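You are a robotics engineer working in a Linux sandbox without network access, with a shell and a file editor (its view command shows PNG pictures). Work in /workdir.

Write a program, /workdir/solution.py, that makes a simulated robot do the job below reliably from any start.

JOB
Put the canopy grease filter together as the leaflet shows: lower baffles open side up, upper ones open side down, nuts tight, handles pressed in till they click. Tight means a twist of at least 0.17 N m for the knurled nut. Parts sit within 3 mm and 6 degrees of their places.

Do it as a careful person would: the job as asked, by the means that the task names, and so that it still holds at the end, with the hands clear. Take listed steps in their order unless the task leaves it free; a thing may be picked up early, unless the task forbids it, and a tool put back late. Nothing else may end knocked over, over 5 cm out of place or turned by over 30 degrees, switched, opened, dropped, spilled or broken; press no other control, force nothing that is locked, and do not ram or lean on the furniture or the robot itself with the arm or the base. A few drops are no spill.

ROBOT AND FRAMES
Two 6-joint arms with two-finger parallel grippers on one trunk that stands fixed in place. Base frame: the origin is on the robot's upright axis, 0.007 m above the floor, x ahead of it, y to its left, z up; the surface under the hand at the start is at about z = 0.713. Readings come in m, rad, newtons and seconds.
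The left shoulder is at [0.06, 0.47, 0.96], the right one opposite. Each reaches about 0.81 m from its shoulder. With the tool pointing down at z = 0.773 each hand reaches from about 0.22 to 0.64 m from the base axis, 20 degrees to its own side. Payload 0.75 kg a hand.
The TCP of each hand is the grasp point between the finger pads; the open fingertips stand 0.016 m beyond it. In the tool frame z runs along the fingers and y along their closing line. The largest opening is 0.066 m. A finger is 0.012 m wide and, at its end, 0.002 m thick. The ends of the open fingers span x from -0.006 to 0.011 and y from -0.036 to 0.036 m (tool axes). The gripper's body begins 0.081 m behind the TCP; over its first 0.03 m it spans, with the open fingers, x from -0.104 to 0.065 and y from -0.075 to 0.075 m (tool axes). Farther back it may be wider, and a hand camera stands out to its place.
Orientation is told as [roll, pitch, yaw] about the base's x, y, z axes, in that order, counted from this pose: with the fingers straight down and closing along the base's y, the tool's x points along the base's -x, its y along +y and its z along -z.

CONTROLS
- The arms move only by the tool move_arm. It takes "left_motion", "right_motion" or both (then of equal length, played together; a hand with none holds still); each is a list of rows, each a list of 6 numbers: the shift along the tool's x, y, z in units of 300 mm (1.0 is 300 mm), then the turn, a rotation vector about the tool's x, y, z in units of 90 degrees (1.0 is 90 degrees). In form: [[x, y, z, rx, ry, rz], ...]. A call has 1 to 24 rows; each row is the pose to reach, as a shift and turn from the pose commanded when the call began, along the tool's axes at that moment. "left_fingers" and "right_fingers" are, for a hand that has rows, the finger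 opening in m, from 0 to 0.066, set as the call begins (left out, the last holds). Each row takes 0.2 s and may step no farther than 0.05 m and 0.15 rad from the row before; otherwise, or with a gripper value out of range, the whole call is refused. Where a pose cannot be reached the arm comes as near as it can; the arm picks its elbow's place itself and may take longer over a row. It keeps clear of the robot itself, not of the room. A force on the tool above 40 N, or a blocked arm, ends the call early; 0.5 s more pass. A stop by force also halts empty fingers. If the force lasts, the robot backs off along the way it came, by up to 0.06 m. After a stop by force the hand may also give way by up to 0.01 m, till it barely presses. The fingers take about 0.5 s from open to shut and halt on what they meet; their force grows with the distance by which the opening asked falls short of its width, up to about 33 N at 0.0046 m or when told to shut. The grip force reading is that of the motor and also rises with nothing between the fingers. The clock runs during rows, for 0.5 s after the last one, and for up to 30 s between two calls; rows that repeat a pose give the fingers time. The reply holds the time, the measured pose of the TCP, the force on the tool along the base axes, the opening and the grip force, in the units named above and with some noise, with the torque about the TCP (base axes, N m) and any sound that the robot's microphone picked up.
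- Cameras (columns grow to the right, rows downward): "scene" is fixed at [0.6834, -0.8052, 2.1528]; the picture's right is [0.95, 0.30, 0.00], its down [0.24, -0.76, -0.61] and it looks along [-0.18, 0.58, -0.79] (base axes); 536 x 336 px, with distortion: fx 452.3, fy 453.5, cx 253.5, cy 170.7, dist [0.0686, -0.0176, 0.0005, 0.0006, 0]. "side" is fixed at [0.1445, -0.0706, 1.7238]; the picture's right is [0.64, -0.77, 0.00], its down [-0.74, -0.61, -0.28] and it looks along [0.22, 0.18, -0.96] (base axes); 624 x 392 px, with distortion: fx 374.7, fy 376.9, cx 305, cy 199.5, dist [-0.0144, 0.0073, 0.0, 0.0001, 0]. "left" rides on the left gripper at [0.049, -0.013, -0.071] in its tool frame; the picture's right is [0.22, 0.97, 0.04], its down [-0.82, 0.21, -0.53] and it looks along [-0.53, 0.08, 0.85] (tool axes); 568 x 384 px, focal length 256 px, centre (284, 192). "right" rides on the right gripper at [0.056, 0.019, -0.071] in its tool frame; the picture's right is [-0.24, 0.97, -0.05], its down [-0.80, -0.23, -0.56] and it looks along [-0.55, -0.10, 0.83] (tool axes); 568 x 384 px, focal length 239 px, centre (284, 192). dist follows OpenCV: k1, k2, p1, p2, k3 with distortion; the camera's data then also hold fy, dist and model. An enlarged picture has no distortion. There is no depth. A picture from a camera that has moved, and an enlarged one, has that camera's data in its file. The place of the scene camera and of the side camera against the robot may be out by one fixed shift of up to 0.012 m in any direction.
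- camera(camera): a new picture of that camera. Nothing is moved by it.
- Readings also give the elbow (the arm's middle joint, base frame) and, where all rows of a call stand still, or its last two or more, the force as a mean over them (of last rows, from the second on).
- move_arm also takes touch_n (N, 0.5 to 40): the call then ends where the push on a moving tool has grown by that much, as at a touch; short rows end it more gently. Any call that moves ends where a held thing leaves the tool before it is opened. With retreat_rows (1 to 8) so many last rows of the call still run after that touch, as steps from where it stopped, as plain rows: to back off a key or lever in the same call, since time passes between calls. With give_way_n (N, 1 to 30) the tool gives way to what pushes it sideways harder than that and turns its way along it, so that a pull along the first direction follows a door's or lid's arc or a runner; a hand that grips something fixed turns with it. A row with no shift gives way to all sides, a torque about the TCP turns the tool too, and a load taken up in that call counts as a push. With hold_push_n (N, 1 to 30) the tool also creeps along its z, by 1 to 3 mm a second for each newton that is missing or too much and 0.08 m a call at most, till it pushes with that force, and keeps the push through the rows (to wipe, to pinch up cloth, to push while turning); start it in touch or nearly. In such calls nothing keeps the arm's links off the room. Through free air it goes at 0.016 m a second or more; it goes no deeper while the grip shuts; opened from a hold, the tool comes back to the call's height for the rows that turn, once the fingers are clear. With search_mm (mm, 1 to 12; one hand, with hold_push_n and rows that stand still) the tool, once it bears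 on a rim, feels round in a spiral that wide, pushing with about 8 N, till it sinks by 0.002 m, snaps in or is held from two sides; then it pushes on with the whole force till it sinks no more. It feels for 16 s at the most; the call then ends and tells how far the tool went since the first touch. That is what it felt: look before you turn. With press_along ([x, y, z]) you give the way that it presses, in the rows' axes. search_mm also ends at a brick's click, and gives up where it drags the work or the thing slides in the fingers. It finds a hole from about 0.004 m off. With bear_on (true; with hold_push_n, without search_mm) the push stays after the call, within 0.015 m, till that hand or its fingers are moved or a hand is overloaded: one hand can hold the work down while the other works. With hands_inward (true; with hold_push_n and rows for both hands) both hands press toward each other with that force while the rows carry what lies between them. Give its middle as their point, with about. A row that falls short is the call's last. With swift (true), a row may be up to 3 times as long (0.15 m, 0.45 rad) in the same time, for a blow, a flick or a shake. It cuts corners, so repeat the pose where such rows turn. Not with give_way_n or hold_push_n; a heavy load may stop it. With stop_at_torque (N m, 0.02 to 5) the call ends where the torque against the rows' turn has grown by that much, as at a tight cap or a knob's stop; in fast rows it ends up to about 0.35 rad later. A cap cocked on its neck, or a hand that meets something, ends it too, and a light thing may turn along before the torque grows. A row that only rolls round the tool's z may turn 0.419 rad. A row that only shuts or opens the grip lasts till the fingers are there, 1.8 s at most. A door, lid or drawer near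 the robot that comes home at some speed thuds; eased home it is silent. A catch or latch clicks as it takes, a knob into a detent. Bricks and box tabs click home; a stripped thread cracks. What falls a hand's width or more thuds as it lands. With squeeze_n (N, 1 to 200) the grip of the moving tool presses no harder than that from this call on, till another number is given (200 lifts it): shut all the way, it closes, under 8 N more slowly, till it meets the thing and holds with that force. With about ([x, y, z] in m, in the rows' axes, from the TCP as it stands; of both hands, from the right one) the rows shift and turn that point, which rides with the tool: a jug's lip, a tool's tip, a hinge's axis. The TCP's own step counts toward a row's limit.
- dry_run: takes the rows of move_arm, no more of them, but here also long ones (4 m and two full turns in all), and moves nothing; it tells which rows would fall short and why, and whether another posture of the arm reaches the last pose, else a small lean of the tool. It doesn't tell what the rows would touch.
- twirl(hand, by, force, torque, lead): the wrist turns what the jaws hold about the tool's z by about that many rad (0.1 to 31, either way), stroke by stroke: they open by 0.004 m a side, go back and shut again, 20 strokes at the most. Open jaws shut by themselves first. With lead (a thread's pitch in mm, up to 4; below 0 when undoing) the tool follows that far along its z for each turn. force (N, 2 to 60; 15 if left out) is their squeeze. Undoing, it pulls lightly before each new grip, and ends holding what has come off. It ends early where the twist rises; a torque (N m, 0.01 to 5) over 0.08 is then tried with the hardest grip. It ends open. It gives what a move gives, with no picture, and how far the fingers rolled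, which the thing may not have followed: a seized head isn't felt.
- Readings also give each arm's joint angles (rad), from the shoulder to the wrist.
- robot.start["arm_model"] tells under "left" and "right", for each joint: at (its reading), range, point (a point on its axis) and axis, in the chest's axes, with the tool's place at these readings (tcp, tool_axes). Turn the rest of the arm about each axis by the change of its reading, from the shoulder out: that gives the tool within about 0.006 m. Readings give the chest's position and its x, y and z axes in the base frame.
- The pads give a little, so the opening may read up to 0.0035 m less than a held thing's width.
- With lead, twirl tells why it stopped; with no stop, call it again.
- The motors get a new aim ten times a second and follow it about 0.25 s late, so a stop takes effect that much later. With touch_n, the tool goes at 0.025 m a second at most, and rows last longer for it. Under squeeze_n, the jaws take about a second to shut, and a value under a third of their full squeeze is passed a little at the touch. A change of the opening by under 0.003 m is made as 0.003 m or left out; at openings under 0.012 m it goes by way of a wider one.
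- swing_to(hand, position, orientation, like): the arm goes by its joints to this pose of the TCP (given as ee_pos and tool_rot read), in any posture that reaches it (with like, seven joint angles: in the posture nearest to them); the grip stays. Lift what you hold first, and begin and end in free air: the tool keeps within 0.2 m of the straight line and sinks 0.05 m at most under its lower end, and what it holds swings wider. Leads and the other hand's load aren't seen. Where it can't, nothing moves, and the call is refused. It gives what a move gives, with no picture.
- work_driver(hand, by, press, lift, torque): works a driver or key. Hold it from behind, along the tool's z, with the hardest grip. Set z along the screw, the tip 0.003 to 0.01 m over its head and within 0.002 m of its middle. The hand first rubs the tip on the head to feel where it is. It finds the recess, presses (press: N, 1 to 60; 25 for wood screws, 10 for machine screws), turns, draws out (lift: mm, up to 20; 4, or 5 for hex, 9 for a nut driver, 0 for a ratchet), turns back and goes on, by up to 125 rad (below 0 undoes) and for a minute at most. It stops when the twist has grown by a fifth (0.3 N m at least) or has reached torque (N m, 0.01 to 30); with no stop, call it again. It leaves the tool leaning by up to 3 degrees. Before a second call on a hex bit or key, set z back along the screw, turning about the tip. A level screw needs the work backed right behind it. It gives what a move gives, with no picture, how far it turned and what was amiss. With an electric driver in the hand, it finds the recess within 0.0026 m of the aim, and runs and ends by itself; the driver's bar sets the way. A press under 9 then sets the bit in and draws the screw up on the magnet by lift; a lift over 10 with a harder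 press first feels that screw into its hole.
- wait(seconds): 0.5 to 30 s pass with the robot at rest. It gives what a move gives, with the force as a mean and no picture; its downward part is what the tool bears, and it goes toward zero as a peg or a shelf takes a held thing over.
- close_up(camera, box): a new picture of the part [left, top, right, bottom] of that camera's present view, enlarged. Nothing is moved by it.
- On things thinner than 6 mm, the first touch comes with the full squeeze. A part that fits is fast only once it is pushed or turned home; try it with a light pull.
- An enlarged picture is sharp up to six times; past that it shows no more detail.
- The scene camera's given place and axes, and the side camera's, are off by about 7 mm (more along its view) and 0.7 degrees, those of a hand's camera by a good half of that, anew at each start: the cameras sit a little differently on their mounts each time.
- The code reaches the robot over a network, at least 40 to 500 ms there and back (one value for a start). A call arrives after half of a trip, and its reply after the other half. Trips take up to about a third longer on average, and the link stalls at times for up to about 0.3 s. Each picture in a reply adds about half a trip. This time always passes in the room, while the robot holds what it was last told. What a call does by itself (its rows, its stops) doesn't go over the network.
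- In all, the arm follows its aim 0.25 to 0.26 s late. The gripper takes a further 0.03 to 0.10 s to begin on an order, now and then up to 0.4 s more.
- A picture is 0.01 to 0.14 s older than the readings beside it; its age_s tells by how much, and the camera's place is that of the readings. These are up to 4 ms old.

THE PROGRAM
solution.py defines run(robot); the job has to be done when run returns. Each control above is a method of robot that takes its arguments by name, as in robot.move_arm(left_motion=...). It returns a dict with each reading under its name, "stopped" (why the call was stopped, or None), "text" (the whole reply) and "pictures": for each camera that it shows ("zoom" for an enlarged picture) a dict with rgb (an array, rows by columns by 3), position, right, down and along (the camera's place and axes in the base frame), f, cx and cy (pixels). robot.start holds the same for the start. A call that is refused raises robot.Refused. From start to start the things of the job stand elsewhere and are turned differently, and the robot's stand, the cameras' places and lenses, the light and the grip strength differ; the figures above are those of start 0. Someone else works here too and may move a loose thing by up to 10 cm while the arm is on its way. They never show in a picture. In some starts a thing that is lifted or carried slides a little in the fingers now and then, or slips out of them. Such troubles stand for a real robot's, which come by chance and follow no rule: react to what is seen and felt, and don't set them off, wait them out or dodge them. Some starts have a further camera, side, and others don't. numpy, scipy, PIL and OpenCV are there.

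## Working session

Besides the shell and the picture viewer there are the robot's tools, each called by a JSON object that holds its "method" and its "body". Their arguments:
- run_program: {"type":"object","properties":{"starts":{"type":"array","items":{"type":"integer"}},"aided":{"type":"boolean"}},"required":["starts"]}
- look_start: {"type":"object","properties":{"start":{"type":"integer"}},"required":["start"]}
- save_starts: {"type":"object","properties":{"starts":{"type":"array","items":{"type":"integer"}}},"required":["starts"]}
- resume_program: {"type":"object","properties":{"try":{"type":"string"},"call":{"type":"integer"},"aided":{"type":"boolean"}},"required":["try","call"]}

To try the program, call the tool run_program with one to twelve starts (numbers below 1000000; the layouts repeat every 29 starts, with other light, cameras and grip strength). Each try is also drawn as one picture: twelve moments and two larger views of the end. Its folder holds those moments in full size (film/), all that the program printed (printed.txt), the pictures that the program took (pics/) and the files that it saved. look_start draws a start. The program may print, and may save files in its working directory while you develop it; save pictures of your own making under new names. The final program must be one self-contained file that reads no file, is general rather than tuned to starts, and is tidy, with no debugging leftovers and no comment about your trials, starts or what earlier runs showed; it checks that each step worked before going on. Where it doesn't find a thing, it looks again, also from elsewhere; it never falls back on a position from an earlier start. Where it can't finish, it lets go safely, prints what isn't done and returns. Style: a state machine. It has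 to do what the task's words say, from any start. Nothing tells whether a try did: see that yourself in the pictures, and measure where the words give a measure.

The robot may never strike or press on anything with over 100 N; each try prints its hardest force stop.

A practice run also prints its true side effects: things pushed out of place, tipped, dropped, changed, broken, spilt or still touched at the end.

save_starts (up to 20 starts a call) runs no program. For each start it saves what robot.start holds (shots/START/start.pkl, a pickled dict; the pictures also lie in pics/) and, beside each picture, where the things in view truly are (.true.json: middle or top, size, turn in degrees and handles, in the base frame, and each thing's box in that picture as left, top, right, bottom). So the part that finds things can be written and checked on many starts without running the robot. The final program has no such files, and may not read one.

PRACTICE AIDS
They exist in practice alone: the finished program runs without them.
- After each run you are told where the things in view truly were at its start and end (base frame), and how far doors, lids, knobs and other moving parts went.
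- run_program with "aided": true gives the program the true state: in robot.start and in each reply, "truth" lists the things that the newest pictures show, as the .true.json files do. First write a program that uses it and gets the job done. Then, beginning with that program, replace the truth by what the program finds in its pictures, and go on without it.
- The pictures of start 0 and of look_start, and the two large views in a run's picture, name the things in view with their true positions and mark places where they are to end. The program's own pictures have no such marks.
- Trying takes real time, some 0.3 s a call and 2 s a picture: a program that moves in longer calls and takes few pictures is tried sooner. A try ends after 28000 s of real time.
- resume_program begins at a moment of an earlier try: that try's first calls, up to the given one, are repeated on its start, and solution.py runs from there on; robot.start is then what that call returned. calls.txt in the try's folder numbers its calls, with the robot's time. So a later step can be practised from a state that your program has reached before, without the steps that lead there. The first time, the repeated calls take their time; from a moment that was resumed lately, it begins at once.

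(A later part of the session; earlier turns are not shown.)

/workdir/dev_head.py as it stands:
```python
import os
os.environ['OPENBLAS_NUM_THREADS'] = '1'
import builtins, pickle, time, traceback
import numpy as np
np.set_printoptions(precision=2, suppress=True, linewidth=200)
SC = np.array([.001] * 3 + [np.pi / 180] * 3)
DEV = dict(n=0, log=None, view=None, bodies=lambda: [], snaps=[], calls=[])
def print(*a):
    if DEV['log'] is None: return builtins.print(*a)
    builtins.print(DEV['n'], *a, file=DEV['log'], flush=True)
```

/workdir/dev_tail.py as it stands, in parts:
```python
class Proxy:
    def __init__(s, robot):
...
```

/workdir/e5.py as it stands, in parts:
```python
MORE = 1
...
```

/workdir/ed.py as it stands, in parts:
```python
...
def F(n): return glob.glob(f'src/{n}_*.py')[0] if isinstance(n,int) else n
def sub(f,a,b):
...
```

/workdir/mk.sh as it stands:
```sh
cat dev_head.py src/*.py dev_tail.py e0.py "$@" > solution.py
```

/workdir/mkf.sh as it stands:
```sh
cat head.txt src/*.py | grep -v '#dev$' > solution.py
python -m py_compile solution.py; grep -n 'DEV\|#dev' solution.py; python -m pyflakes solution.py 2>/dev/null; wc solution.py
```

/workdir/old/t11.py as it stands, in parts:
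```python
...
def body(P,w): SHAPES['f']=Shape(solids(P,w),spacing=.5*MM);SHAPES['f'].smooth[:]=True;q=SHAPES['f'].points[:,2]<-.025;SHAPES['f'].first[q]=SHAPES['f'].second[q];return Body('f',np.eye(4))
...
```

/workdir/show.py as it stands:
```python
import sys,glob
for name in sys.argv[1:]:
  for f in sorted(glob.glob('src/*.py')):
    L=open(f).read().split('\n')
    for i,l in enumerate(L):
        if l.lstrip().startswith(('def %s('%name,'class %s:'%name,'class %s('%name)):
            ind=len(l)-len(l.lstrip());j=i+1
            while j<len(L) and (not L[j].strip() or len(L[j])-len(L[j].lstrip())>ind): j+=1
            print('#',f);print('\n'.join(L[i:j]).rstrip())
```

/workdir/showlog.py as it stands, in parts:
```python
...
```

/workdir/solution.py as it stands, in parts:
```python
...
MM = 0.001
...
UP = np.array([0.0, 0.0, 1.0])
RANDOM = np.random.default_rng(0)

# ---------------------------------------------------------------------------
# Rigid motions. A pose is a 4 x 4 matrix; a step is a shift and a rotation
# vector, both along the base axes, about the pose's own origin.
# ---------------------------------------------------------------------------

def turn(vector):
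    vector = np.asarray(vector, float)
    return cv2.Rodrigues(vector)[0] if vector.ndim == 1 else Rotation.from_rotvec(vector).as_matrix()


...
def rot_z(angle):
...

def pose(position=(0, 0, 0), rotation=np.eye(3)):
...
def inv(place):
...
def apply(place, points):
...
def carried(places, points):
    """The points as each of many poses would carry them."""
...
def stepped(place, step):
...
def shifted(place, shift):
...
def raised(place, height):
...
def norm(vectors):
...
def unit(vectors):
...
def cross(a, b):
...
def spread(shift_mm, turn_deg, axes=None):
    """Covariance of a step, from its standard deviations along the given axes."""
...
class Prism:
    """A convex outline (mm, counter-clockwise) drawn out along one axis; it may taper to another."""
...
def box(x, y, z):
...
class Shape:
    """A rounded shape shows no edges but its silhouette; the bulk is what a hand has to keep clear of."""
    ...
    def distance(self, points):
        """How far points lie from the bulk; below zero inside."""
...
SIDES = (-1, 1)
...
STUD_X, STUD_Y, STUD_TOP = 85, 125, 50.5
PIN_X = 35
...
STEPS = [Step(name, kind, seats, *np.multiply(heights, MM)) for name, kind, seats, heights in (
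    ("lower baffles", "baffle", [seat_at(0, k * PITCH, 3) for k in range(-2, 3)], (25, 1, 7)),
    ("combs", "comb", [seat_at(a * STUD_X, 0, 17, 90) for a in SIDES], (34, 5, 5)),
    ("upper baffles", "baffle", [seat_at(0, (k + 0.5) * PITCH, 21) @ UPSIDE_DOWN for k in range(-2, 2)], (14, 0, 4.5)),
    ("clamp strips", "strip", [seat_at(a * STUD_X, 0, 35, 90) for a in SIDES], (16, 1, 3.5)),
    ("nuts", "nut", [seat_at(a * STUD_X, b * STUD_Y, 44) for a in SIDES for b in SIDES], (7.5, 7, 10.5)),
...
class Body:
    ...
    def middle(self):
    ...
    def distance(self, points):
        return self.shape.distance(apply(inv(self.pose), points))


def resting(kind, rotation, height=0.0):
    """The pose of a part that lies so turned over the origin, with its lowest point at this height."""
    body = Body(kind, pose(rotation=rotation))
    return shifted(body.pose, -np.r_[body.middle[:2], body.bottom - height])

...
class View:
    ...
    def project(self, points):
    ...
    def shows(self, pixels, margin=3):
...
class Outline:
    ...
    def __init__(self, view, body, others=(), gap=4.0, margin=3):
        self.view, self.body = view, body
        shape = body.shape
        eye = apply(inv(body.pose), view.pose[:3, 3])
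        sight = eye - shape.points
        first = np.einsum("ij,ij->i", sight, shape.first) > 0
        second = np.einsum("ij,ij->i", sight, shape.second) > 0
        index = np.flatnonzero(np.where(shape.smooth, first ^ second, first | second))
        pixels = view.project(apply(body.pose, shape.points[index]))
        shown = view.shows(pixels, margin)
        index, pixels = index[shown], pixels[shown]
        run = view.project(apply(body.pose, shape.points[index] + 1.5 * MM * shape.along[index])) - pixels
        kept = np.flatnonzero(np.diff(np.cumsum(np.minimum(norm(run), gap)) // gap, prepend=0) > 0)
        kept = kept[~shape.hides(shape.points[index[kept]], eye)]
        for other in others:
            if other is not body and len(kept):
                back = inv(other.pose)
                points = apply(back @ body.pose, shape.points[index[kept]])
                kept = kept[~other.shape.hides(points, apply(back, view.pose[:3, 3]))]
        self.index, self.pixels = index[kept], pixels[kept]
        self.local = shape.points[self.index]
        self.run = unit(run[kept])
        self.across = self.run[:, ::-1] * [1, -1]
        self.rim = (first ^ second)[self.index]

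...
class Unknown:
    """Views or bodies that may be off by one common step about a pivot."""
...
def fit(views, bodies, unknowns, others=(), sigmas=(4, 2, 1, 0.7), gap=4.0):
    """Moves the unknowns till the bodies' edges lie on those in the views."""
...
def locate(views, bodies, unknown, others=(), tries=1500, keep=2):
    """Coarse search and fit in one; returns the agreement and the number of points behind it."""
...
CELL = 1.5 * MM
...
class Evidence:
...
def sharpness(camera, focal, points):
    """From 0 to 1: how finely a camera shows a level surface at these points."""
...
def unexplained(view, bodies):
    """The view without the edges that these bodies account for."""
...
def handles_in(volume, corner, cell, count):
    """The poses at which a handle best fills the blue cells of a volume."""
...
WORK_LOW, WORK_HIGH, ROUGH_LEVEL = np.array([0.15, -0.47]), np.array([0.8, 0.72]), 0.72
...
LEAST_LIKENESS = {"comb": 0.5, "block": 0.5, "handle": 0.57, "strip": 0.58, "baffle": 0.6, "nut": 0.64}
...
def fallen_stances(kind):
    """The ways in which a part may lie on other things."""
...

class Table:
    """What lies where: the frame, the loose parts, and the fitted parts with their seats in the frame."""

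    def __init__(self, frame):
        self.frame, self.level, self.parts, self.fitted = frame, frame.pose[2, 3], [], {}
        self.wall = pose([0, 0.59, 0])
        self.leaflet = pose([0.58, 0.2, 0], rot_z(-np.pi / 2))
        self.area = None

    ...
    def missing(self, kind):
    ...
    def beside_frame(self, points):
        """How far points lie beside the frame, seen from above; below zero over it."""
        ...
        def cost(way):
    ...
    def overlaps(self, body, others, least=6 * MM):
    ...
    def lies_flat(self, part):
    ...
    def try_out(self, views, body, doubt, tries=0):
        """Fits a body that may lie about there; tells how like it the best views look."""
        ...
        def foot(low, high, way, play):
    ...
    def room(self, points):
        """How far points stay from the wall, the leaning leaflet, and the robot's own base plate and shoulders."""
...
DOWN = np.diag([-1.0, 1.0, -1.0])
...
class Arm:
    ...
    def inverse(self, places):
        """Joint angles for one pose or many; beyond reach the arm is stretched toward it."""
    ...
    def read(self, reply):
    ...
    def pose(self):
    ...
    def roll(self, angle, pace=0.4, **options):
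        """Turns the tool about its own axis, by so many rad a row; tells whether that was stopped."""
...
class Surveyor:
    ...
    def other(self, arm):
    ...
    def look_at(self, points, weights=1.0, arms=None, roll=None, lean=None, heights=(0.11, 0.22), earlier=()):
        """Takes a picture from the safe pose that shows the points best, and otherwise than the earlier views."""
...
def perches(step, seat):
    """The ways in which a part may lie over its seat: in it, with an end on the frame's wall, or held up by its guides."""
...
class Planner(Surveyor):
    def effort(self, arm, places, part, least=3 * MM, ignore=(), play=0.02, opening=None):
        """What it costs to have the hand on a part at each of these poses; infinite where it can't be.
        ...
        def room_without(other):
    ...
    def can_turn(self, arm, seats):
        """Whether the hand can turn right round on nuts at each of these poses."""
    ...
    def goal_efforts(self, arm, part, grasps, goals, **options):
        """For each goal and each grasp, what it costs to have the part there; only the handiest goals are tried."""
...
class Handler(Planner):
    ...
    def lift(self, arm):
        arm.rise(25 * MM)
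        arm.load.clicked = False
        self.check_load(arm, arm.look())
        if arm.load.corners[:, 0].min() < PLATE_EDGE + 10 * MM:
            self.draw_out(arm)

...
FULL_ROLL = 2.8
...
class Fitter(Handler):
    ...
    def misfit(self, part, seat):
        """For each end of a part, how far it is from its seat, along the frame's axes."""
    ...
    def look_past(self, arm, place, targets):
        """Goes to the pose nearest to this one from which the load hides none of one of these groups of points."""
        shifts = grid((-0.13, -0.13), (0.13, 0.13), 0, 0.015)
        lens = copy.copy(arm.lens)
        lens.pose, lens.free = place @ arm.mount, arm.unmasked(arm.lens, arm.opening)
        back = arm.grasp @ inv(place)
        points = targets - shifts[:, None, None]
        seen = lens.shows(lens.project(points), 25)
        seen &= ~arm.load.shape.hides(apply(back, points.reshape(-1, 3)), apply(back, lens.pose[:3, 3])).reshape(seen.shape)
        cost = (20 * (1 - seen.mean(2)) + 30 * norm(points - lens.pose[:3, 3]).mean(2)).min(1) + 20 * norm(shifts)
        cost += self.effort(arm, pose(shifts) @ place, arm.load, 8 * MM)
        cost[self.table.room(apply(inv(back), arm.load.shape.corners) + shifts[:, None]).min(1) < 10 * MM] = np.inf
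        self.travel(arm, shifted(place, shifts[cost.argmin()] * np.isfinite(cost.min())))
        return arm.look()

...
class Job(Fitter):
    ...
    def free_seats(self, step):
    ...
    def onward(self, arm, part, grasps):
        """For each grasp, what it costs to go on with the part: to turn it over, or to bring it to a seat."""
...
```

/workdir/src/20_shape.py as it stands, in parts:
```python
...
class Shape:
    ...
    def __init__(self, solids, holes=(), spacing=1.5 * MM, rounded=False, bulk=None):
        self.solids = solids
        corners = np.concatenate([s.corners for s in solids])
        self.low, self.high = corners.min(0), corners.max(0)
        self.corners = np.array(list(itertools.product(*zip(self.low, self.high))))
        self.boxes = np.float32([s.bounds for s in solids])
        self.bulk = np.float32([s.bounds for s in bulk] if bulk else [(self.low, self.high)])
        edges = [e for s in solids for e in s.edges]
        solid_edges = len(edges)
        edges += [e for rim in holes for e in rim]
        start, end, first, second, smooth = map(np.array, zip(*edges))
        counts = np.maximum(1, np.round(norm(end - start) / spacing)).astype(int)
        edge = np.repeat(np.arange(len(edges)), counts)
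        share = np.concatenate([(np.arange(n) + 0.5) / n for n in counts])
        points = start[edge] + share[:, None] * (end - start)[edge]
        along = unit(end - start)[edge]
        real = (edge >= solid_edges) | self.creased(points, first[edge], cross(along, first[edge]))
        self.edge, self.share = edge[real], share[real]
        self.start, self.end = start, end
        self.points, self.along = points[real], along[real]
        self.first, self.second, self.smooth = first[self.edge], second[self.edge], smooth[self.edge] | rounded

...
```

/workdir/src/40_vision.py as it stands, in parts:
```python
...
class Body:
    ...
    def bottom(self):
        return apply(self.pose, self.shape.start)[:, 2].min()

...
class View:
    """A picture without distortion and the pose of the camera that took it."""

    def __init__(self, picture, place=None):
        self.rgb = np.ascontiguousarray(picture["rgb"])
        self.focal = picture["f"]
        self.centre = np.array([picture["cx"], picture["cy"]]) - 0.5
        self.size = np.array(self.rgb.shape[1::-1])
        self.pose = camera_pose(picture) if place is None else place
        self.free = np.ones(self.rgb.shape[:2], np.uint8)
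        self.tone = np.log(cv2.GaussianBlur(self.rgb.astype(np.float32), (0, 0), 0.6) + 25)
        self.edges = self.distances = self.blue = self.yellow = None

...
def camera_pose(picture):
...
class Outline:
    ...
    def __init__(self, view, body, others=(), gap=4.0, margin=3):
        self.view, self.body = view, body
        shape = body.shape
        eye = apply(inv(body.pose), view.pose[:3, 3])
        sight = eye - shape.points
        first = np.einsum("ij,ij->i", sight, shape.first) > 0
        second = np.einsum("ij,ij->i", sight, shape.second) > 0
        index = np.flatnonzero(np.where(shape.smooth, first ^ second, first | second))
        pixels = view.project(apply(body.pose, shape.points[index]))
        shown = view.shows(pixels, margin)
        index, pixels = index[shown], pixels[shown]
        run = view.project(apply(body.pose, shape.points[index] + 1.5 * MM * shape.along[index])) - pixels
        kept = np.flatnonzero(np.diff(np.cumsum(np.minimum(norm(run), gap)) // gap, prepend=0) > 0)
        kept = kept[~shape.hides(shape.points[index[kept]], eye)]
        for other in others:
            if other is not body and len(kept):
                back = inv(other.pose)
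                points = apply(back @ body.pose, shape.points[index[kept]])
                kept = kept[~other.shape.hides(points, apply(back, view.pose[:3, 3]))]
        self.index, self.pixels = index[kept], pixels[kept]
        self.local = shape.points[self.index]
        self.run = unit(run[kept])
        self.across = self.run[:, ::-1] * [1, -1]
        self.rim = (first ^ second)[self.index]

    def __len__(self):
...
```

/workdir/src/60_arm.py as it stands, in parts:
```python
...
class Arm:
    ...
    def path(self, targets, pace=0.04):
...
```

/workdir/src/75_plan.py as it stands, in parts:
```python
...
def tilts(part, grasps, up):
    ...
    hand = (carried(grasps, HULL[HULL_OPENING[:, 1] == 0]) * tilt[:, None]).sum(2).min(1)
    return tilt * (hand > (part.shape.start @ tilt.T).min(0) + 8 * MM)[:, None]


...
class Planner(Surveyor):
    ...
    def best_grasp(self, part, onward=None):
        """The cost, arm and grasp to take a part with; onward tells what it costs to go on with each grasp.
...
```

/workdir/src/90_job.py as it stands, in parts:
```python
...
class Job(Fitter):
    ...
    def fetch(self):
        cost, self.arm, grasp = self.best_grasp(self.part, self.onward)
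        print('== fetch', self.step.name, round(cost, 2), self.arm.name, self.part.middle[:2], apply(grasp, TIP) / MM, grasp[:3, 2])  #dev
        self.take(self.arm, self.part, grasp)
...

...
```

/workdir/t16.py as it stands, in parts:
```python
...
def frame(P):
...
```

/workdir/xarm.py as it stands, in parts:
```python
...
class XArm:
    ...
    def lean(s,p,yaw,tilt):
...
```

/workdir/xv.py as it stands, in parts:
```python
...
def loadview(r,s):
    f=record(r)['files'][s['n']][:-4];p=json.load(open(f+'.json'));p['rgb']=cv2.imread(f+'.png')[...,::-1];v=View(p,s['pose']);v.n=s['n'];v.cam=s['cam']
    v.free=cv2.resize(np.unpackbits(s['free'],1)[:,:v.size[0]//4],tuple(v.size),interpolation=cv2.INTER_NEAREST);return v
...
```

```bash
cd /workdir && cat > /tmp/e.py <<'E'
import sys; sys.path.insert(0,'.')
from ed import *
sub(20,'''        self.edge, self.share = edge[real], share[real]
        self.start, self.end = start, end
        self.points, self.along = points[real], along[real]
        self.first, self.second, self.smooth = first[self.edge], second[self.edge], smooth[self.edge] | rounded''',
'''        edge = edge[real]
        self.vertices, self.points, self.along = start, points[real], along[real]
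        self.first, self.second, self.smooth = first[edge], second[edge], smooth[edge] | rounded''')
sub(40,"        self.rim = (first ^ second)[self.index]\n","")
sub(40,"self.shape.start","self.shape.vertices")
sub(75,"part.shape.start","part.shape.vertices")
sub(40,"def __init__(self, picture, place=None):","def __init__(self, picture):")
sub(40,"camera_pose(picture) if place is None else place","camera_pose(picture)")
sub('xv.py',"v=View(p,s['pose']);","v=View(p);v.pose=s['pose'];")
sub(90,"cost, self.arm, grasp = self.best_grasp(self.part, self.onward)","_, self.arm, grasp = self.best_grasp(self.part, self.onward)")
sub(90,"self.step.name, round(cost, 2)","self.step.name, round(_, 2)")
E
python /tmp/e.py; grep -n 'shape\.start\|\.edge\b\|View(' src/*.py dev_tail.py; grep -v '#dev$' src/*.py -n | awk '{s=$0; sub(/^[^:]*:[0-9]*:/,"",s); if (length(s)>120) print}' | sed 's/^src\/\([0-9]*\)[^:]*:/\1:/'
```

```text
src/60_arm.py:53:        self.lens = View(robot.start["pictures"][name])
src/60_arm.py:282:    return View(robot.close_up(camera=camera, box=corners)["pictures"]["zoom"])
src/70_survey.py:108:        frame, scene = self.table.frame, View(self.robot.start["pictures"]["scene"])
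30:31:    return Shape([box((-96.2, 96.2), (-13.9, 13.9), (0.3, 1.1))] + [Prism(wall[::a] * [a, 1], -96.2, 96.2, axis=0) for a in SIDES])
30:55:    bar = [Prism(section, -39.4, 39.4, 0), Prism(section, 39.4, 41.3, 0, taper=end), Prism(end, -41.3, -39.4, 0, taper=section)]
50:9:SPINE = np.array([(x, 0, 22) for x in range(-35, 36, 7)] + [(side * PIN_X, 0, z) for side in SIDES for z in range(3, 16, 3)]) * MM
50:40:            vote = strength * sharpness(view.pose, view.focal, points) * np.minimum(np.abs(run) / CELL, 3) * np.exp(2j * np.angle(run))
50:46:        column, row = np.moveaxis(np.clip((points[..., :2] - self.low) / CELL + 0.5, 0, self.size - 1).astype(int), -1, 0)
50:97:            places.append((merits[k], pose((origins[k].real, origins[k].imag, 0), rot_z(np.angle(yaws[k]))) @ body.pose))
50:112:    worth = np.array([(sharpness(view.pose, view.focal, points) * view.shows(view.project(points))).mean() for view in views])
50:154:            shown &= other is handle or ~other.shape.hides(apply(inv(other.pose), points), apply(inv(other.pose), view.pose[:3, 3]))
50:180:    places = pose(RANDOM.choice(seeds, 60000), Rotation.random(60000, RANDOM).as_matrix()) @ pose(-RANDOM.choice(SPINE, 60000))
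50:190:        places = np.r_[best, (np.array(best)[:, None] @ pose(steps[:, :3] + SPINE[5], turn(steps[:, 3:])) @ pose(-SPINE[5])).reshape(-1, 4, 4)]
50:201:        along = np.concatenate([np.c_[outline.run @ axis, outline.across @ axis] for outline, axis in zip(outlines, axes)])
55:54:        corners = apply(self.frame.pose, np.array([(-1, -1, 0), (1, -1, 0), (1, 1, 0), (-1, 1, 0)]) * (self.frame.shape.high + 0.025))
55:94:                if not self.overlaps(body, self.bodies) and (self.area is None or self.room(body.core).min() > -10 * MM)]
55:98:        matches = [match for stance in fallen_stances(kind) for match in evidence.matches(Body(kind, raised(stance, self.level)), 2)]
55:105:        found = [(self.try_out(views, body, spread(3, [10, 5, 5], body.pose[:3, :3])) - 0.03, body, MM) for body in bodies]
55:110:                found.append((self.try_out(views, body, spread([6, 6, 5], [10, 2, 2], body.pose[:3, :3]), 3000) - 0.06, body, MM))
55:122:        bodies = [Body("handle", place) for place in handles_in(volume * (self.room(points) > -5 * MM), corner, cell, 14)]
55:123:        found = [(self.try_out(views, body, spread(3, [10, 5, 5], body.pose[:3, :3])) - 0.03, body, MM) for body in bodies]
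55:163:            return Evidence([unexplained(view, self.bodies) for view in shown] if anyhow and not tint else shown, low, high, self.level)
55:181:                if share > LEAST_LIKENESS[kind] + caution and self.missing(kind) and not self.overlaps(body, self.parts, least):
55:189:        doubt = spread([2.5, 2.5, 0.6], [0.3, 0.3, 1.5]) if self.lies_flat(part) else spread([2, 2, 1], [1, 0.5, 2], part.pose[:3, :3])
55:207:            share, _ = locate(best, self.assembly, Unknown(self.assembly, spread([6, 6, 0.5], [0.1, 0.1, 3])), self.parts)
55:210:                matches = Evidence(views, WORK_LOW, WORK_HIGH, self.level).matches(Body("frame", pose(self.level * UP)), 4)
55:260:        self.wall = next(foot((0.15, corners[:, 1].max() - 0.05), (0.9, 0.9), 0, 0.35), pose([0, corners[:, 1].max(), 0]))
55:262:        self.leaflet = next((place for place in foot((x + 0.12, -0.15), (0.9, 0.6), across, 0.07) if abs(place[1, 3] - y) < 0.13),
60:37:    points += [(x, side * y, z, 0) for side in SIDES for x in (-45, 32) for y, z in ((75, -111), (60, -145), (50, -180), (50, -215))]
60:118:        count = int(max(norm(apply(last, points) - apply(first, points)).max() / pace, np.abs(end - start).max() / 0.25)) + 1
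60:163:        stopped = reply["stopped"] or any(float(way) > 0.015 or float(angle) > 0.1 for way, angle in short) and "fell short"
70:52:            via = [shifted(middle[len(middle) * k // 3], [*detour[:2], abs(detour[2]) / 2]) for k in (1, 2) if attempt > 0]
70:89:            worth *= 1 - 0.05 * np.abs(arm.inverse(places) - arm.joints).max(1) - 0.6 * (lean is not None) * norm(scatter[safe])
70:116:            for _, place in Evidence([view], WORK_LOW, WORK_HIGH, ROUGH_LEVEL).matches(Body("frame", pose(ROUGH_LEVEL * UP)), 4):
70:131:        postures = [(0, 0, 0), (-1, 0.3, -0.1), (-1.8, -0.2, -0.3), (-0.4, -0.3, -0.4), (0.8, 0.3, -0.3), (1.8, -0.2, 0)]
70:135:                view = self.look_at(apply(frame.pose, rim), arms=[arm], roll=roll, lean=np.r_[lean, 0], heights=(0.11, 0.17))
75:48:    holds = (depth + 4 * slant - width / 2 * skew > 1.9) & (np.abs(offset) <= np.maximum(length / 2 - 20 - 16 * slant, 0))
75:74:    rotations = turn(rot_z(RANDOM.uniform(-np.pi, np.pi, count))[:, 0] * lean[:, None]) @ rot_z(RANDOM.uniform(-np.pi, np.pi, count)) @ DOWN
75:113:    """The ways in which a part may lie over its seat: in it, with an end on the frame's wall, or held up by its guides."""
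75:123:    return [stepped(seat, np.r_[shift * seat[:3, 0] + (a + b) / 2 * UP, cross(seat[:3, 0], UP) * (b - a) / (length - abs(shift))])
75:137:            cost[np.isfinite(cost)] += np.where(room > least - 0.8 * MM * min(len(self.misses), 4), 3 * np.maximum(0, 1 - room / (11 * MM)), np.inf)
75:143:        return sum(3 * np.exp(-(norm(carried(places, marks) - apply(miss, marks)).max(-1) / 0.02) ** 2) for miss in self.misses)
75:168:        table.parts, table.fitted = [], {Body(step.kind, table.frame.pose @ seat): seat for step in STEPS for seat in step.seats}
75:177:        gains = {other: room_without(other) - room_without(part) + 0.1 * (30 * MM - other.distance(part.skin).min()).clip(0)
75:194:        after = np.min([self.effort(arm, pose(shifts)[:, None] @ places[plain], part) + cost[plain] for arm in self.arms], (0, 2))
75:233:        return np.min([self.goal_efforts(arm, part, grasps, some).min(0, initial=np.inf) for some in np.array_split(spots[:60], 4)], 0)
75:244:                total[usable] += np.minimum(onward(arm, part, grasps[usable]) + cost[usable], 7 + 1.5 * self.changes.count(arm))
75:261:        cost += np.maximum(0, (50 if may_topple else 18) * MM - room) / (9 * MM) + 0.1 * np.abs(arm.inverse(spots @ arm.grasp) - arm.joints).max(1)
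75:286:            shifts = shifts[np.any([self.can_turn(arm, pose(seat[:3, 3] + shifts + 0.015 * unit(seat[:3, 3] - arm.shoulder)))
75:292:        struck = np.array([table.beside_frame(part.skin - swept).min((1, 2)) < np.minimum(8 * MM, table.beside_frame(part.skin).min())
75:300:        return self.arms[arm], baffle, grasps[grasp], shifts[shift], list(itertools.compress(table.parts, struck[:, shift]))
85:15:        """Finds where the assembly stands as seen from this view, and most exactly the guide in it; tells if it shows."""
85:49:            locate([view], bodies, Unknown(view, spread([2.5, 2.5, 1], [0.3, 0.3, 0.9]), part.middle), self.table.parts, 500)
85:57:            fit(views, bodies, unknowns + [Unknown(view, spread(1, 0.4), part.middle) for view in views], (), (2.5, 1.5, 1), 7.0)
85:77:        return norm(misfit[:, :2]).max() < 3 * MM and misfit[:, 2].max() < step.allowance and part.pose[2, 2] * seat[2, 2] > 0.98
85:92:        seen &= ~arm.load.shape.hides(apply(back, points.reshape(-1, 3)), apply(back, lens.pose[:3, 3])).reshape(seen.shape)
85:117:        If that lands on the far wall the next shove is longer; if on a guide, the frame has turned, and it is shorter."""
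85:124:            stages = [(-5 * MM, step.entry + 13 * MM, slope), (-5 * MM, step.entry + 5 * MM, slope), (-5 * MM, low, slope),
85:186:        studs = np.array([[(end * STUD_Y + x, y, step.entry / MM) for x in (-12, 12) for y in (-12, 0, 12)] for end in SIDES]) * MM
85:230:        """Sets the pins down on the strip and stirs, corrected each time by what they missed their holes by, till they go in."""
85:232:        strip = min((body for body in fitted if body.kind == "strip"), key=lambda body: norm((fitted[body] - seat)[:3, 3]))
85:335:            if arm.twist > friction + 0.1 or arm.roll(2 * FULL_ROLL - 0.2, 0.4 if turns_left > 1.2 else 0.12, stop_at_torque=0.1):
90:83:        if self.step.kind == "nut" and not any(self.can_turn(arm, table.frame.pose @ self.goals(self.step)).any() for arm in self.arms):
90:90:        self.part = parts[np.where(np.isfinite(costs), -costs if hardest_first else costs, 100 + RANDOM.random(len(parts))).argmin()]
90:161:        cost += 3 * norm(places[:, :3, 3] - arm.tip) if step.kind == "nut" else -0.5 * norm(places[:, :3, 3] - arm.shoulder)
90:247:        guesses = [Body(step.kind, self.table.frame.pose @ place) for seat in self.free_seats(step) for place in perches(step, seat)]
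```

```bash
cd /workdir && cat > /tmp/e.py <<'E'
import sys,collections; sys.path.insert(0,'.')
from ed import *
T='''
@30:31
    walls = [Prism(wall[::a] * [a, 1], -96.2, 96.2, axis=0) for a in SIDES]
    return Shape([box((-96.2, 96.2), (-13.9, 13.9), (0.3, 1.1)), *walls])
@30:55
    bar = [Prism(section, -39.4, 39.4, 0), Prism(section, 39.4, 41.3, 0, taper=end),
           Prism(end, -41.3, -39.4, 0, taper=section)]
@50:9

# Points inside a handle, and points just round it.
SPINE = np.array([(x, 0, 22) for x in range(-35, 36, 7)]
                 + [(side * PIN_X, 0, z) for side in SIDES for z in range(3, 16, 3)]) * MM
@50:40
            weight = strength * sharpness(view.pose, view.focal, points) * np.minimum(np.abs(run) / CELL, 3)
            vote = weight * np.exp(2j * np.angle(run))
@50:46
        cells = np.clip((points[..., :2] - self.low) / CELL + 0.5, 0, self.size - 1).astype(int)
        column, row = np.moveaxis(cells, -1, 0)
@50:97
            place = pose((origins[k].real, origins[k].imag, 0), rot_z(np.angle(yaws[k])))
            places.append((merits[k], place @ body.pose))
@50:112
    worth = np.array([(sharpness(view.pose, view.focal, points) * view.shows(view.project(points))).mean()
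                      for view in views])
@50:154
            shown &= other is handle or ~other.hides(points, view)
@50:180
    places = pose(RANDOM.choice(seeds, 60000), Rotation.random(60000, RANDOM).as_matrix())
    places = places @ pose(-RANDOM.choice(SPINE, len(places)))
@50:190
        motions = pose(steps[:, :3] + SPINE[5], turn(steps[:, 3:])) @ pose(-SPINE[5])
        places = np.r_[best, (np.array(best)[:, None] @ motions).reshape(-1, 4, 4)]
@50:201
        along = np.concatenate([np.c_[outline.run @ axis, outline.across @ axis]
                                for outline, axis in zip(outlines, axes)])
@55:54
        signs = np.array([(-1, -1, 0), (1, -1, 0), (1, 1, 0), (-1, 1, 0)])
        corners = apply(self.frame.pose, signs * (self.frame.shape.high + 0.025))
@55:94
                if not self.overlaps(body, self.bodies)
                and (self.area is None or self.room(body.core).min() > -10 * MM)]
@55:98
        matches = [match for stance in fallen_stances(kind)
                   for match in evidence.matches(Body(kind, raised(stance, self.level)), 2)]
@55:105
        found = [(self.try_out(views, body, tumbled(body)) - 0.03, body, MM) for body in bodies]
@55:110
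                doubt = spread([6, 6, 5], [10, 2, 2], body.pose[:3, :3])
                found.append((self.try_out(views, body, doubt, 3000) - 0.06, body, MM))
@55:122
        volume *= self.room(points) > -5 * MM
        bodies = [Body("handle", place) for place in handles_in(volume, corner, cell, 14)]
@55:123
        found = [(self.try_out(views, body, tumbled(body)) - 0.03, body, MM) for body in bodies]
@55:163
            if anyhow and not tint:
                shown = [unexplained(view, self.bodies) for view in shown]
            return Evidence(shown, low, high, self.level)
@55:181
                likely = share > LEAST_LIKENESS[kind] + caution
                if likely and self.missing(kind) and not self.overlaps(body, self.parts, least):
@55:189
        if self.lies_flat(part):
            doubt = spread([2.5, 2.5, 0.6], [0.3, 0.3, 1.5])
        else:
            doubt = spread([2, 2, 1], [1, 0.5, 2], part.pose[:3, :3])
@55:207
            unknown = Unknown(self.assembly, spread([6, 6, 0.5], [0.1, 0.1, 3]))
            share, _ = locate(best, self.assembly, unknown, self.parts)
@55:210
                evidence = Evidence(views, WORK_LOW, WORK_HIGH, self.level)
                matches = evidence.matches(Body("frame", pose(self.level * UP)), 4)
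@55:260
        leftmost = corners[:, 1].max()
        self.wall = next(foot((0.15, leftmost - 0.05), (0.9, 0.9), 0, 0.35), pose([0, leftmost, 0]))
@55:262
        feet = foot((x + 0.12, -0.15), (0.9, 0.6), across, 0.07)
        self.leaflet = next((place for place in feet if abs(place[1, 3] - y) < 0.13),
@60:37
    points += [(x, side * y, z, 0) for side in SIDES for x in (-45, 32)
               for y, z in ((75, -111), (60, -145), (50, -180), (50, -215))]
@60:118
        length = norm(apply(last, points) - apply(first, points)).max()
        count = int(max(length / pace, np.abs(end - start).max() / 0.25)) + 1
@60:163
        far_short = any(float(way) > 0.015 or float(angle) > 0.1 for way, angle in short)
        stopped = reply["stopped"] or ("fell short" if far_short else None)
@70:52
            detour[2] = abs(detour[2]) / 2
            via = [shifted(middle[len(middle) * k // 3], detour) for k in (1, 2) if attempt > 0]
@70:89
            swing = np.abs(arm.inverse(places) - arm.joints).max(1)
            worth *= 1 - 0.05 * swing - 0.6 * (lean is not None) * norm(scatter[safe])
@70:116
            evidence = Evidence([view], WORK_LOW, WORK_HIGH, ROUGH_LEVEL)
            for _, place in evidence.matches(Body("frame", pose(ROUGH_LEVEL * UP)), 4):
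@70:131
        postures = [(0, 0, 0), (-1, 0.3, -0.1), (-1.8, -0.2, -0.3),
                    (-0.4, -0.3, -0.4), (0.8, 0.3, -0.3), (1.8, -0.2, 0)]
@70:135
                view = self.look_at(apply(frame.pose, rim), arms=[arm], roll=roll, lean=np.r_[lean, 0],
                                    heights=(0.11, 0.17))
@75:48
    holds = depth + 4 * slant - width / 2 * skew > 1.9
    holds &= np.abs(offset) <= np.maximum(length / 2 - 20 - 16 * slant, 0)
@75:74
    toward, yaw = RANDOM.uniform(-np.pi, np.pi, (2, count))
    rotations = turn(rot_z(toward)[:, 0] * lean[:, None]) @ rot_z(yaw) @ DOWN
@75:113
    """The ways in which a part may lie over its seat: in it, with an end on the frame's wall, or on its guides."""
@75:123
    along = seat[:3, 0]
    return [stepped(seat, np.r_[shift * along + (a + b) / 2 * UP, cross(along, UP) * (b - a) / (length - abs(shift))])
@75:137
            enough = room > least - 0.8 * MM * min(len(self.misses), 4)
            cost[np.isfinite(cost)] += np.where(enough, 3 * np.maximum(0, 1 - room / (11 * MM)), np.inf)
@75:143
        return sum(3 * np.exp(-(norm(carried(places, marks) - apply(miss, marks)).max(-1) / 0.02) ** 2)
                   for miss in self.misses)
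@75:168
        table.parts = []
        table.fitted = {Body(step.kind, table.frame.pose @ seat): seat for step in STEPS for seat in step.seats}
@75:177
        gains = {other: room_without(other) - room_without(part)
                 + 0.1 * max(30 * MM - other.distance(part.skin).min(), 0)
@75:194
        after = np.min([self.effort(arm, pose(shifts)[:, None] @ places[plain], part) + cost[plain]
                        for arm in self.arms], (0, 2))
@75:233
        return np.min([self.goal_efforts(arm, part, grasps, some).min(0, initial=np.inf)
                       for some in np.array_split(spots[:60], 4)], 0)
@75:244
                change = 7 + 1.5 * self.changes.count(arm)
                total[usable] += np.minimum(onward(arm, part, grasps[usable]) + cost[usable], change)
@75:261
        cost += np.maximum(0, (50 if may_topple else 18) * MM - room) / (9 * MM)
        cost += 0.1 * np.abs(arm.inverse(spots @ arm.grasp) - arm.joints).max(1)
@75:286
            stud = seat[:3, 3]
            shifts = shifts[np.any([self.can_turn(arm, pose(stud + shifts + 0.015 * unit(stud - arm.shoulder)))
@75:292
        struck = np.array([table.beside_frame(part.skin - swept).min((1, 2))
                           < min(8 * MM, table.beside_frame(part.skin).min())
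@75:300
        in_the_way = list(itertools.compress(table.parts, struck[:, shift]))
        return self.arms[arm], baffle, grasps[grasp], shifts[shift], in_the_way
@85:15
        """Finds where the assembly stands in this view, and most exactly the guide in it; tells if it shows."""
@85:49
            unknown = Unknown(view, spread([2.5, 2.5, 1], [0.3, 0.3, 0.9]), part.middle)
            locate([view], bodies, unknown, self.table.parts, 500)
@85:57
            unknowns += [Unknown(view, spread(1, 0.4), part.middle) for view in views]
            fit(views, bodies, unknowns, (), (2.5, 1.5, 1), 7.0)
@85:77
        square = part.pose[2, 2] * seat[2, 2] > 0.98
        return square and norm(misfit[:, :2]).max() < 3 * MM and misfit[:, 2].max() < step.allowance
@85:92
        seen &= ~load.hides(points, lens)
@85:117
        If that lands on the far wall, the next shove is longer; if on a guide, it is shorter."""
@85:124
            stages = [(-5 * MM, step.entry + 13 * MM, slope), (-5 * MM, step.entry + 5 * MM, slope),
@85:125
                      (-5 * MM, low, slope), (shove - MM, low, slope), (shove, low, 0), (0, step.release, 0)]
@85:186
        studs = np.array([[(end * STUD_Y + x, y, step.entry / MM) for x in (-12, 12) for y in (-12, 0, 12)]
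                          for end in SIDES]) * MM
@85:230
        """Sets the pins down on the strip and stirs till they go in, corrected each time by how far they missed."""
@85:232
        strip = min((body for body in fitted if body.kind == "strip"),
                    key=lambda body: norm((fitted[body] - seat)[:3, 3]))
@85:335
            pace = 0.4 if turns_left > 1.2 else 0.12
            if arm.twist > friction + 0.1 or arm.roll(2 * FULL_ROLL - 0.2, pace, stop_at_torque=0.1):
@90:83
        goals = table.frame.pose @ self.goals(self.step)
        if self.step.kind == "nut" and not any(self.can_turn(arm, goals).any() for arm in self.arms):
@90:90
        ranks = np.where(np.isfinite(costs), -costs if hardest_first else costs, 100 + RANDOM.random(len(parts)))
        self.part = parts[ranks.argmin()]
@90:161
        if step.kind == "nut":
            cost += 3 * norm(places[:, :3, 3] - arm.tip)
        else:
            cost -= 0.5 * norm(places[:, :3, 3] - arm.shoulder)
@90:247
        guesses = [Body(step.kind, self.table.frame.pose @ place)
                   for seat in self.free_seats(step) for place in perches(step, seat)]
'''
E=collections.defaultdict(dict)
for blk in T.split('\n@')[1:]:
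    h,*b=blk.rstrip('\n').split('\n'); f,n=map(int,h.split(':')); E[f][n]='\n'.join(b)
for f,d in E.items():
    L=open(F(f)).read().split('\n')
    for n,t in d.items(): L[n-1]=t
    open(F(f),'w').write('\n'.join(L))
sub(40,'''        return self.shape.distance(apply(inv(self.pose), points))
''','''        return self.shape.distance(apply(inv(self.pose), points))

    def hides(self, points, view):
        back = inv(self.pose)
        hidden = self.shape.hides(apply(back, points.reshape(-1, 3)), apply(back, view.pose[:3, 3]))
        return hidden.reshape(points.shape[:-1])
''')
sub(40,'''                back = inv(other.pose)
                points = apply(back @ body.pose, shape.points[index[kept]])
                kept = kept[~other.shape.hides(points, apply(back, view.pose[:3, 3]))]
''','''                kept = kept[~other.hides(apply(body.pose, shape.points[index[kept]]), view)]
''')
sub(50,'''        back = inv(other.pose)
        shown &= ~other.shape.hides(apply(back, top.reshape(-1, 3) - 2 * MM * UP), apply(back, eye)).reshape(x.shape)
''','''        shown &= ~other.hides(top - 2 * MM * UP, view)
''')
sub(85,"        back = arm.grasp @ inv(place)\n","        load = Body(arm.load.kind, place @ inv(arm.grasp))\n")
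sub(85,"apply(inv(back), arm.load.shape.corners)","load.corners")
sub(55,'''class Table:''','''def tumbled(body):
    """The doubt about the pose of a body that need not lie flat."""
    return spread(3, [10, 5, 5], body.pose[:3, :3])


class Table:''')
s=open(F(55)).read()
open(F(55),'w').write('''

# ---------------------------------------------------------------------------
# The table. A candidate for a part is its likeness, its body, and how near
# to it another part may lie.
# ---------------------------------------------------------------------------

'''+s.lstrip('\n'))
E
python /tmp/e.py; sh mkf.sh; awk 'length>120' solution.py; diff -r old/src_066 src | grep -c '^[<>]'; python show.py look_past find_bounds best_pull | head -90
```

```text
  2855  17697 147182 solution.py
252
# src/85_fit.py
    def look_past(self, arm, place, targets):
        """Goes to the pose nearest to this one from which the load hides none of one of these groups of points."""
        shifts = grid((-0.13, -0.13), (0.13, 0.13), 0, 0.015)
        lens = copy.copy(arm.lens)
        lens.pose, lens.free = place @ arm.mount, arm.unmasked(arm.lens, arm.opening)
        load = Body(arm.load.kind, place @ inv(arm.grasp))
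        points = targets - shifts[:, None, None]
        seen = lens.shows(lens.project(points), 25)
        seen &= ~load.hides(points, lens)
        cost = (20 * (1 - seen.mean(2)) + 30 * norm(points - lens.pose[:3, 3]).mean(2)).min(1) + 20 * norm(shifts)
        cost += self.effort(arm, pose(shifts) @ place, arm.load, 8 * MM)
        cost[self.table.room(load.corners + shifts[:, None]).min(1) < 10 * MM] = np.inf
        self.travel(arm, shifted(place, shifts[cost.argmin()] * np.isfinite(cost.min())))
        DEV['tag'] = 'past'  #dev
        return arm.look()
# src/55_table.py
    def find_bounds(self, views):
        """Finds the foot of the wall on the left and that of the leaflet behind the parts."""
        corners = np.concatenate([body.corners for body in self.bodies])
        line = Body("line", pose(self.level * UP), Shape([box((-205, 205), (0, 0.3), (0, 0.3))], spacing=4 * MM))

        def foot(low, high, way, play):
            for _, place in Evidence(views, low, high, self.level).matches(line, 40):
                turned = wrap(heading(place) - way, np.pi)
                place = pose(place[:3, 3], rot_z(way + turned))
                x, y, _ = apply(inv(place), corners).T
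                if abs(turned) < play and -0.12 < y[np.abs(x) < 0.17].max(initial=-1) < 6 * MM:
                    yield place

        x, y, _ = self.frame.pose[:3, 3]
        leftmost = corners[:, 1].max()
        self.wall = next(foot((0.15, leftmost - 0.05), (0.9, 0.9), 0, 0.35), pose([0, leftmost, 0]))
        across = heading(self.wall) - np.pi / 2
        feet = foot((x + 0.12, -0.15), (0.9, 0.6), across, 0.07)
        self.leaflet = next((place for place in feet if abs(place[1, 3] - y) < 0.13),
                            pose([corners[np.abs(corners[:, 1] - y) < 0.17, 0].max(), y, 0], rot_z(across)))
        corners = np.r_[corners, apply(self.leaflet, [(-0.35, -0.005, 0), (0.35, -0.005, 0)])]
        self.area = cv2.convexHull(np.float32(corners[:, :2]))[:, 0]
        print("bounds", [(v[:2, 3], round(heading(v) / DEG)) for v in (self.wall, self.leaflet)])  #dev
# src/75_plan.py
    def best_pull(self, seats):
        """The arm, grasp on an upper baffle and shift that bring these studs in reach, and what is in the way."""
        table = self.table
        baffle = min((b for b in table.fitted if not b.upright), key=lambda b: norm(b.middle - table.frame.middle))
        grasps, cost = grasps_for(baffle)
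        grasps, cost = grasps[cost < 0.6], cost[cost < 0.6]
        shifts = grid((-0.2, -0.25), (0.1, 0.25), 0, 0.01)
        for seat in table.frame.pose @ seats:
            stud = seat[:3, 3]
            shifts = shifts[np.any([self.can_turn(arm, pose(stud + shifts + 0.015 * unit(stud - arm.shoulder)))
                                    for arm in self.arms], 0)]
        shifts = shifts[table.room(table.frame.corners + shifts[:, None]).min(1) > 0.02]
        if not len(shifts):
            raise Trouble("the studs can't be brought in reach")
        swept = np.linspace(0.1, 1, 10)[:, None, None] * shifts[:, None, None]
        struck = np.array([table.beside_frame(part.skin - swept).min((1, 2))
                           < min(8 * MM, table.beside_frame(part.skin).min())
                           for part in table.parts])
        total = np.array([self.effort(arm, pose(shifts)[:, None] @ baffle.pose @ grasps, baffle, None)
                          + self.effort(arm, baffle.pose @ grasps, baffle) + cost for arm in self.arms])
        total += (20 * norm(shifts) + 2 * struck.sum(0))[:, None]
        if not np.isfinite(total.min()):
            raise Trouble("no hand can pull the frame")
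        arm, shift, grasp = np.unravel_index(total.argmin(), total.shape)
        in_the_way = list(itertools.compress(table.parts, struck[:, shift]))
        return self.arms[arm], baffle, grasps[grasp], shifts[shift], in_the_way
```

```bash
cd /workdir && cat > chk.py <<'E'
import symtable,builtins,ast,re,collections
s=open('solution.py').read(); top=symtable.symtable(s,'s','exec'); G={x.get_name() for x in top.get_symbols() if x.is_assigned() or x.is_imported() or x.is_namespace()}|set(dir(builtins))
def go(t):
    for x in t.get_symbols():
        if x.is_global() and x.is_referenced() and x.get_name() not in G: print('undefined',t.get_name(),x.get_name())
    for c in t.get_children(): go(c)
go(top); t=ast.parse(s)
names=collections.Counter(re.findall(r'[A-Za-z_]\w*',re.sub(r'""".*?"""|#.*?\n','\n',s,flags=re.S)))
for n in ast.walk(t):
    if isinstance(n,(ast.FunctionDef,ast.ClassDef)) and names[n.name]<2 and n.name not in('run','__len__'): print('unused def',n.name)
    if isinstance(n,ast.FunctionDef):
        used={x.id for x in ast.walk(n) if isinstance(x,ast.Name) and isinstance(x.ctx,ast.Load)}
        for a in n.args.args:
            if a.arg not in used and a.arg!='self': print('unused arg',n.name,a.arg)
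        for x in ast.walk(n):
            if isinstance(x,ast.Name) and isinstance(x.ctx,ast.Store) and x.id not in used and x.id!='_': print('unused var',n.name,x.id)
for l in s.split('\n'):
    if len(l)>120: print('long',l)
E
python chk.py; sh mk.sh e5.py; cp -r src old/src_068
```

```text
(no output)
```

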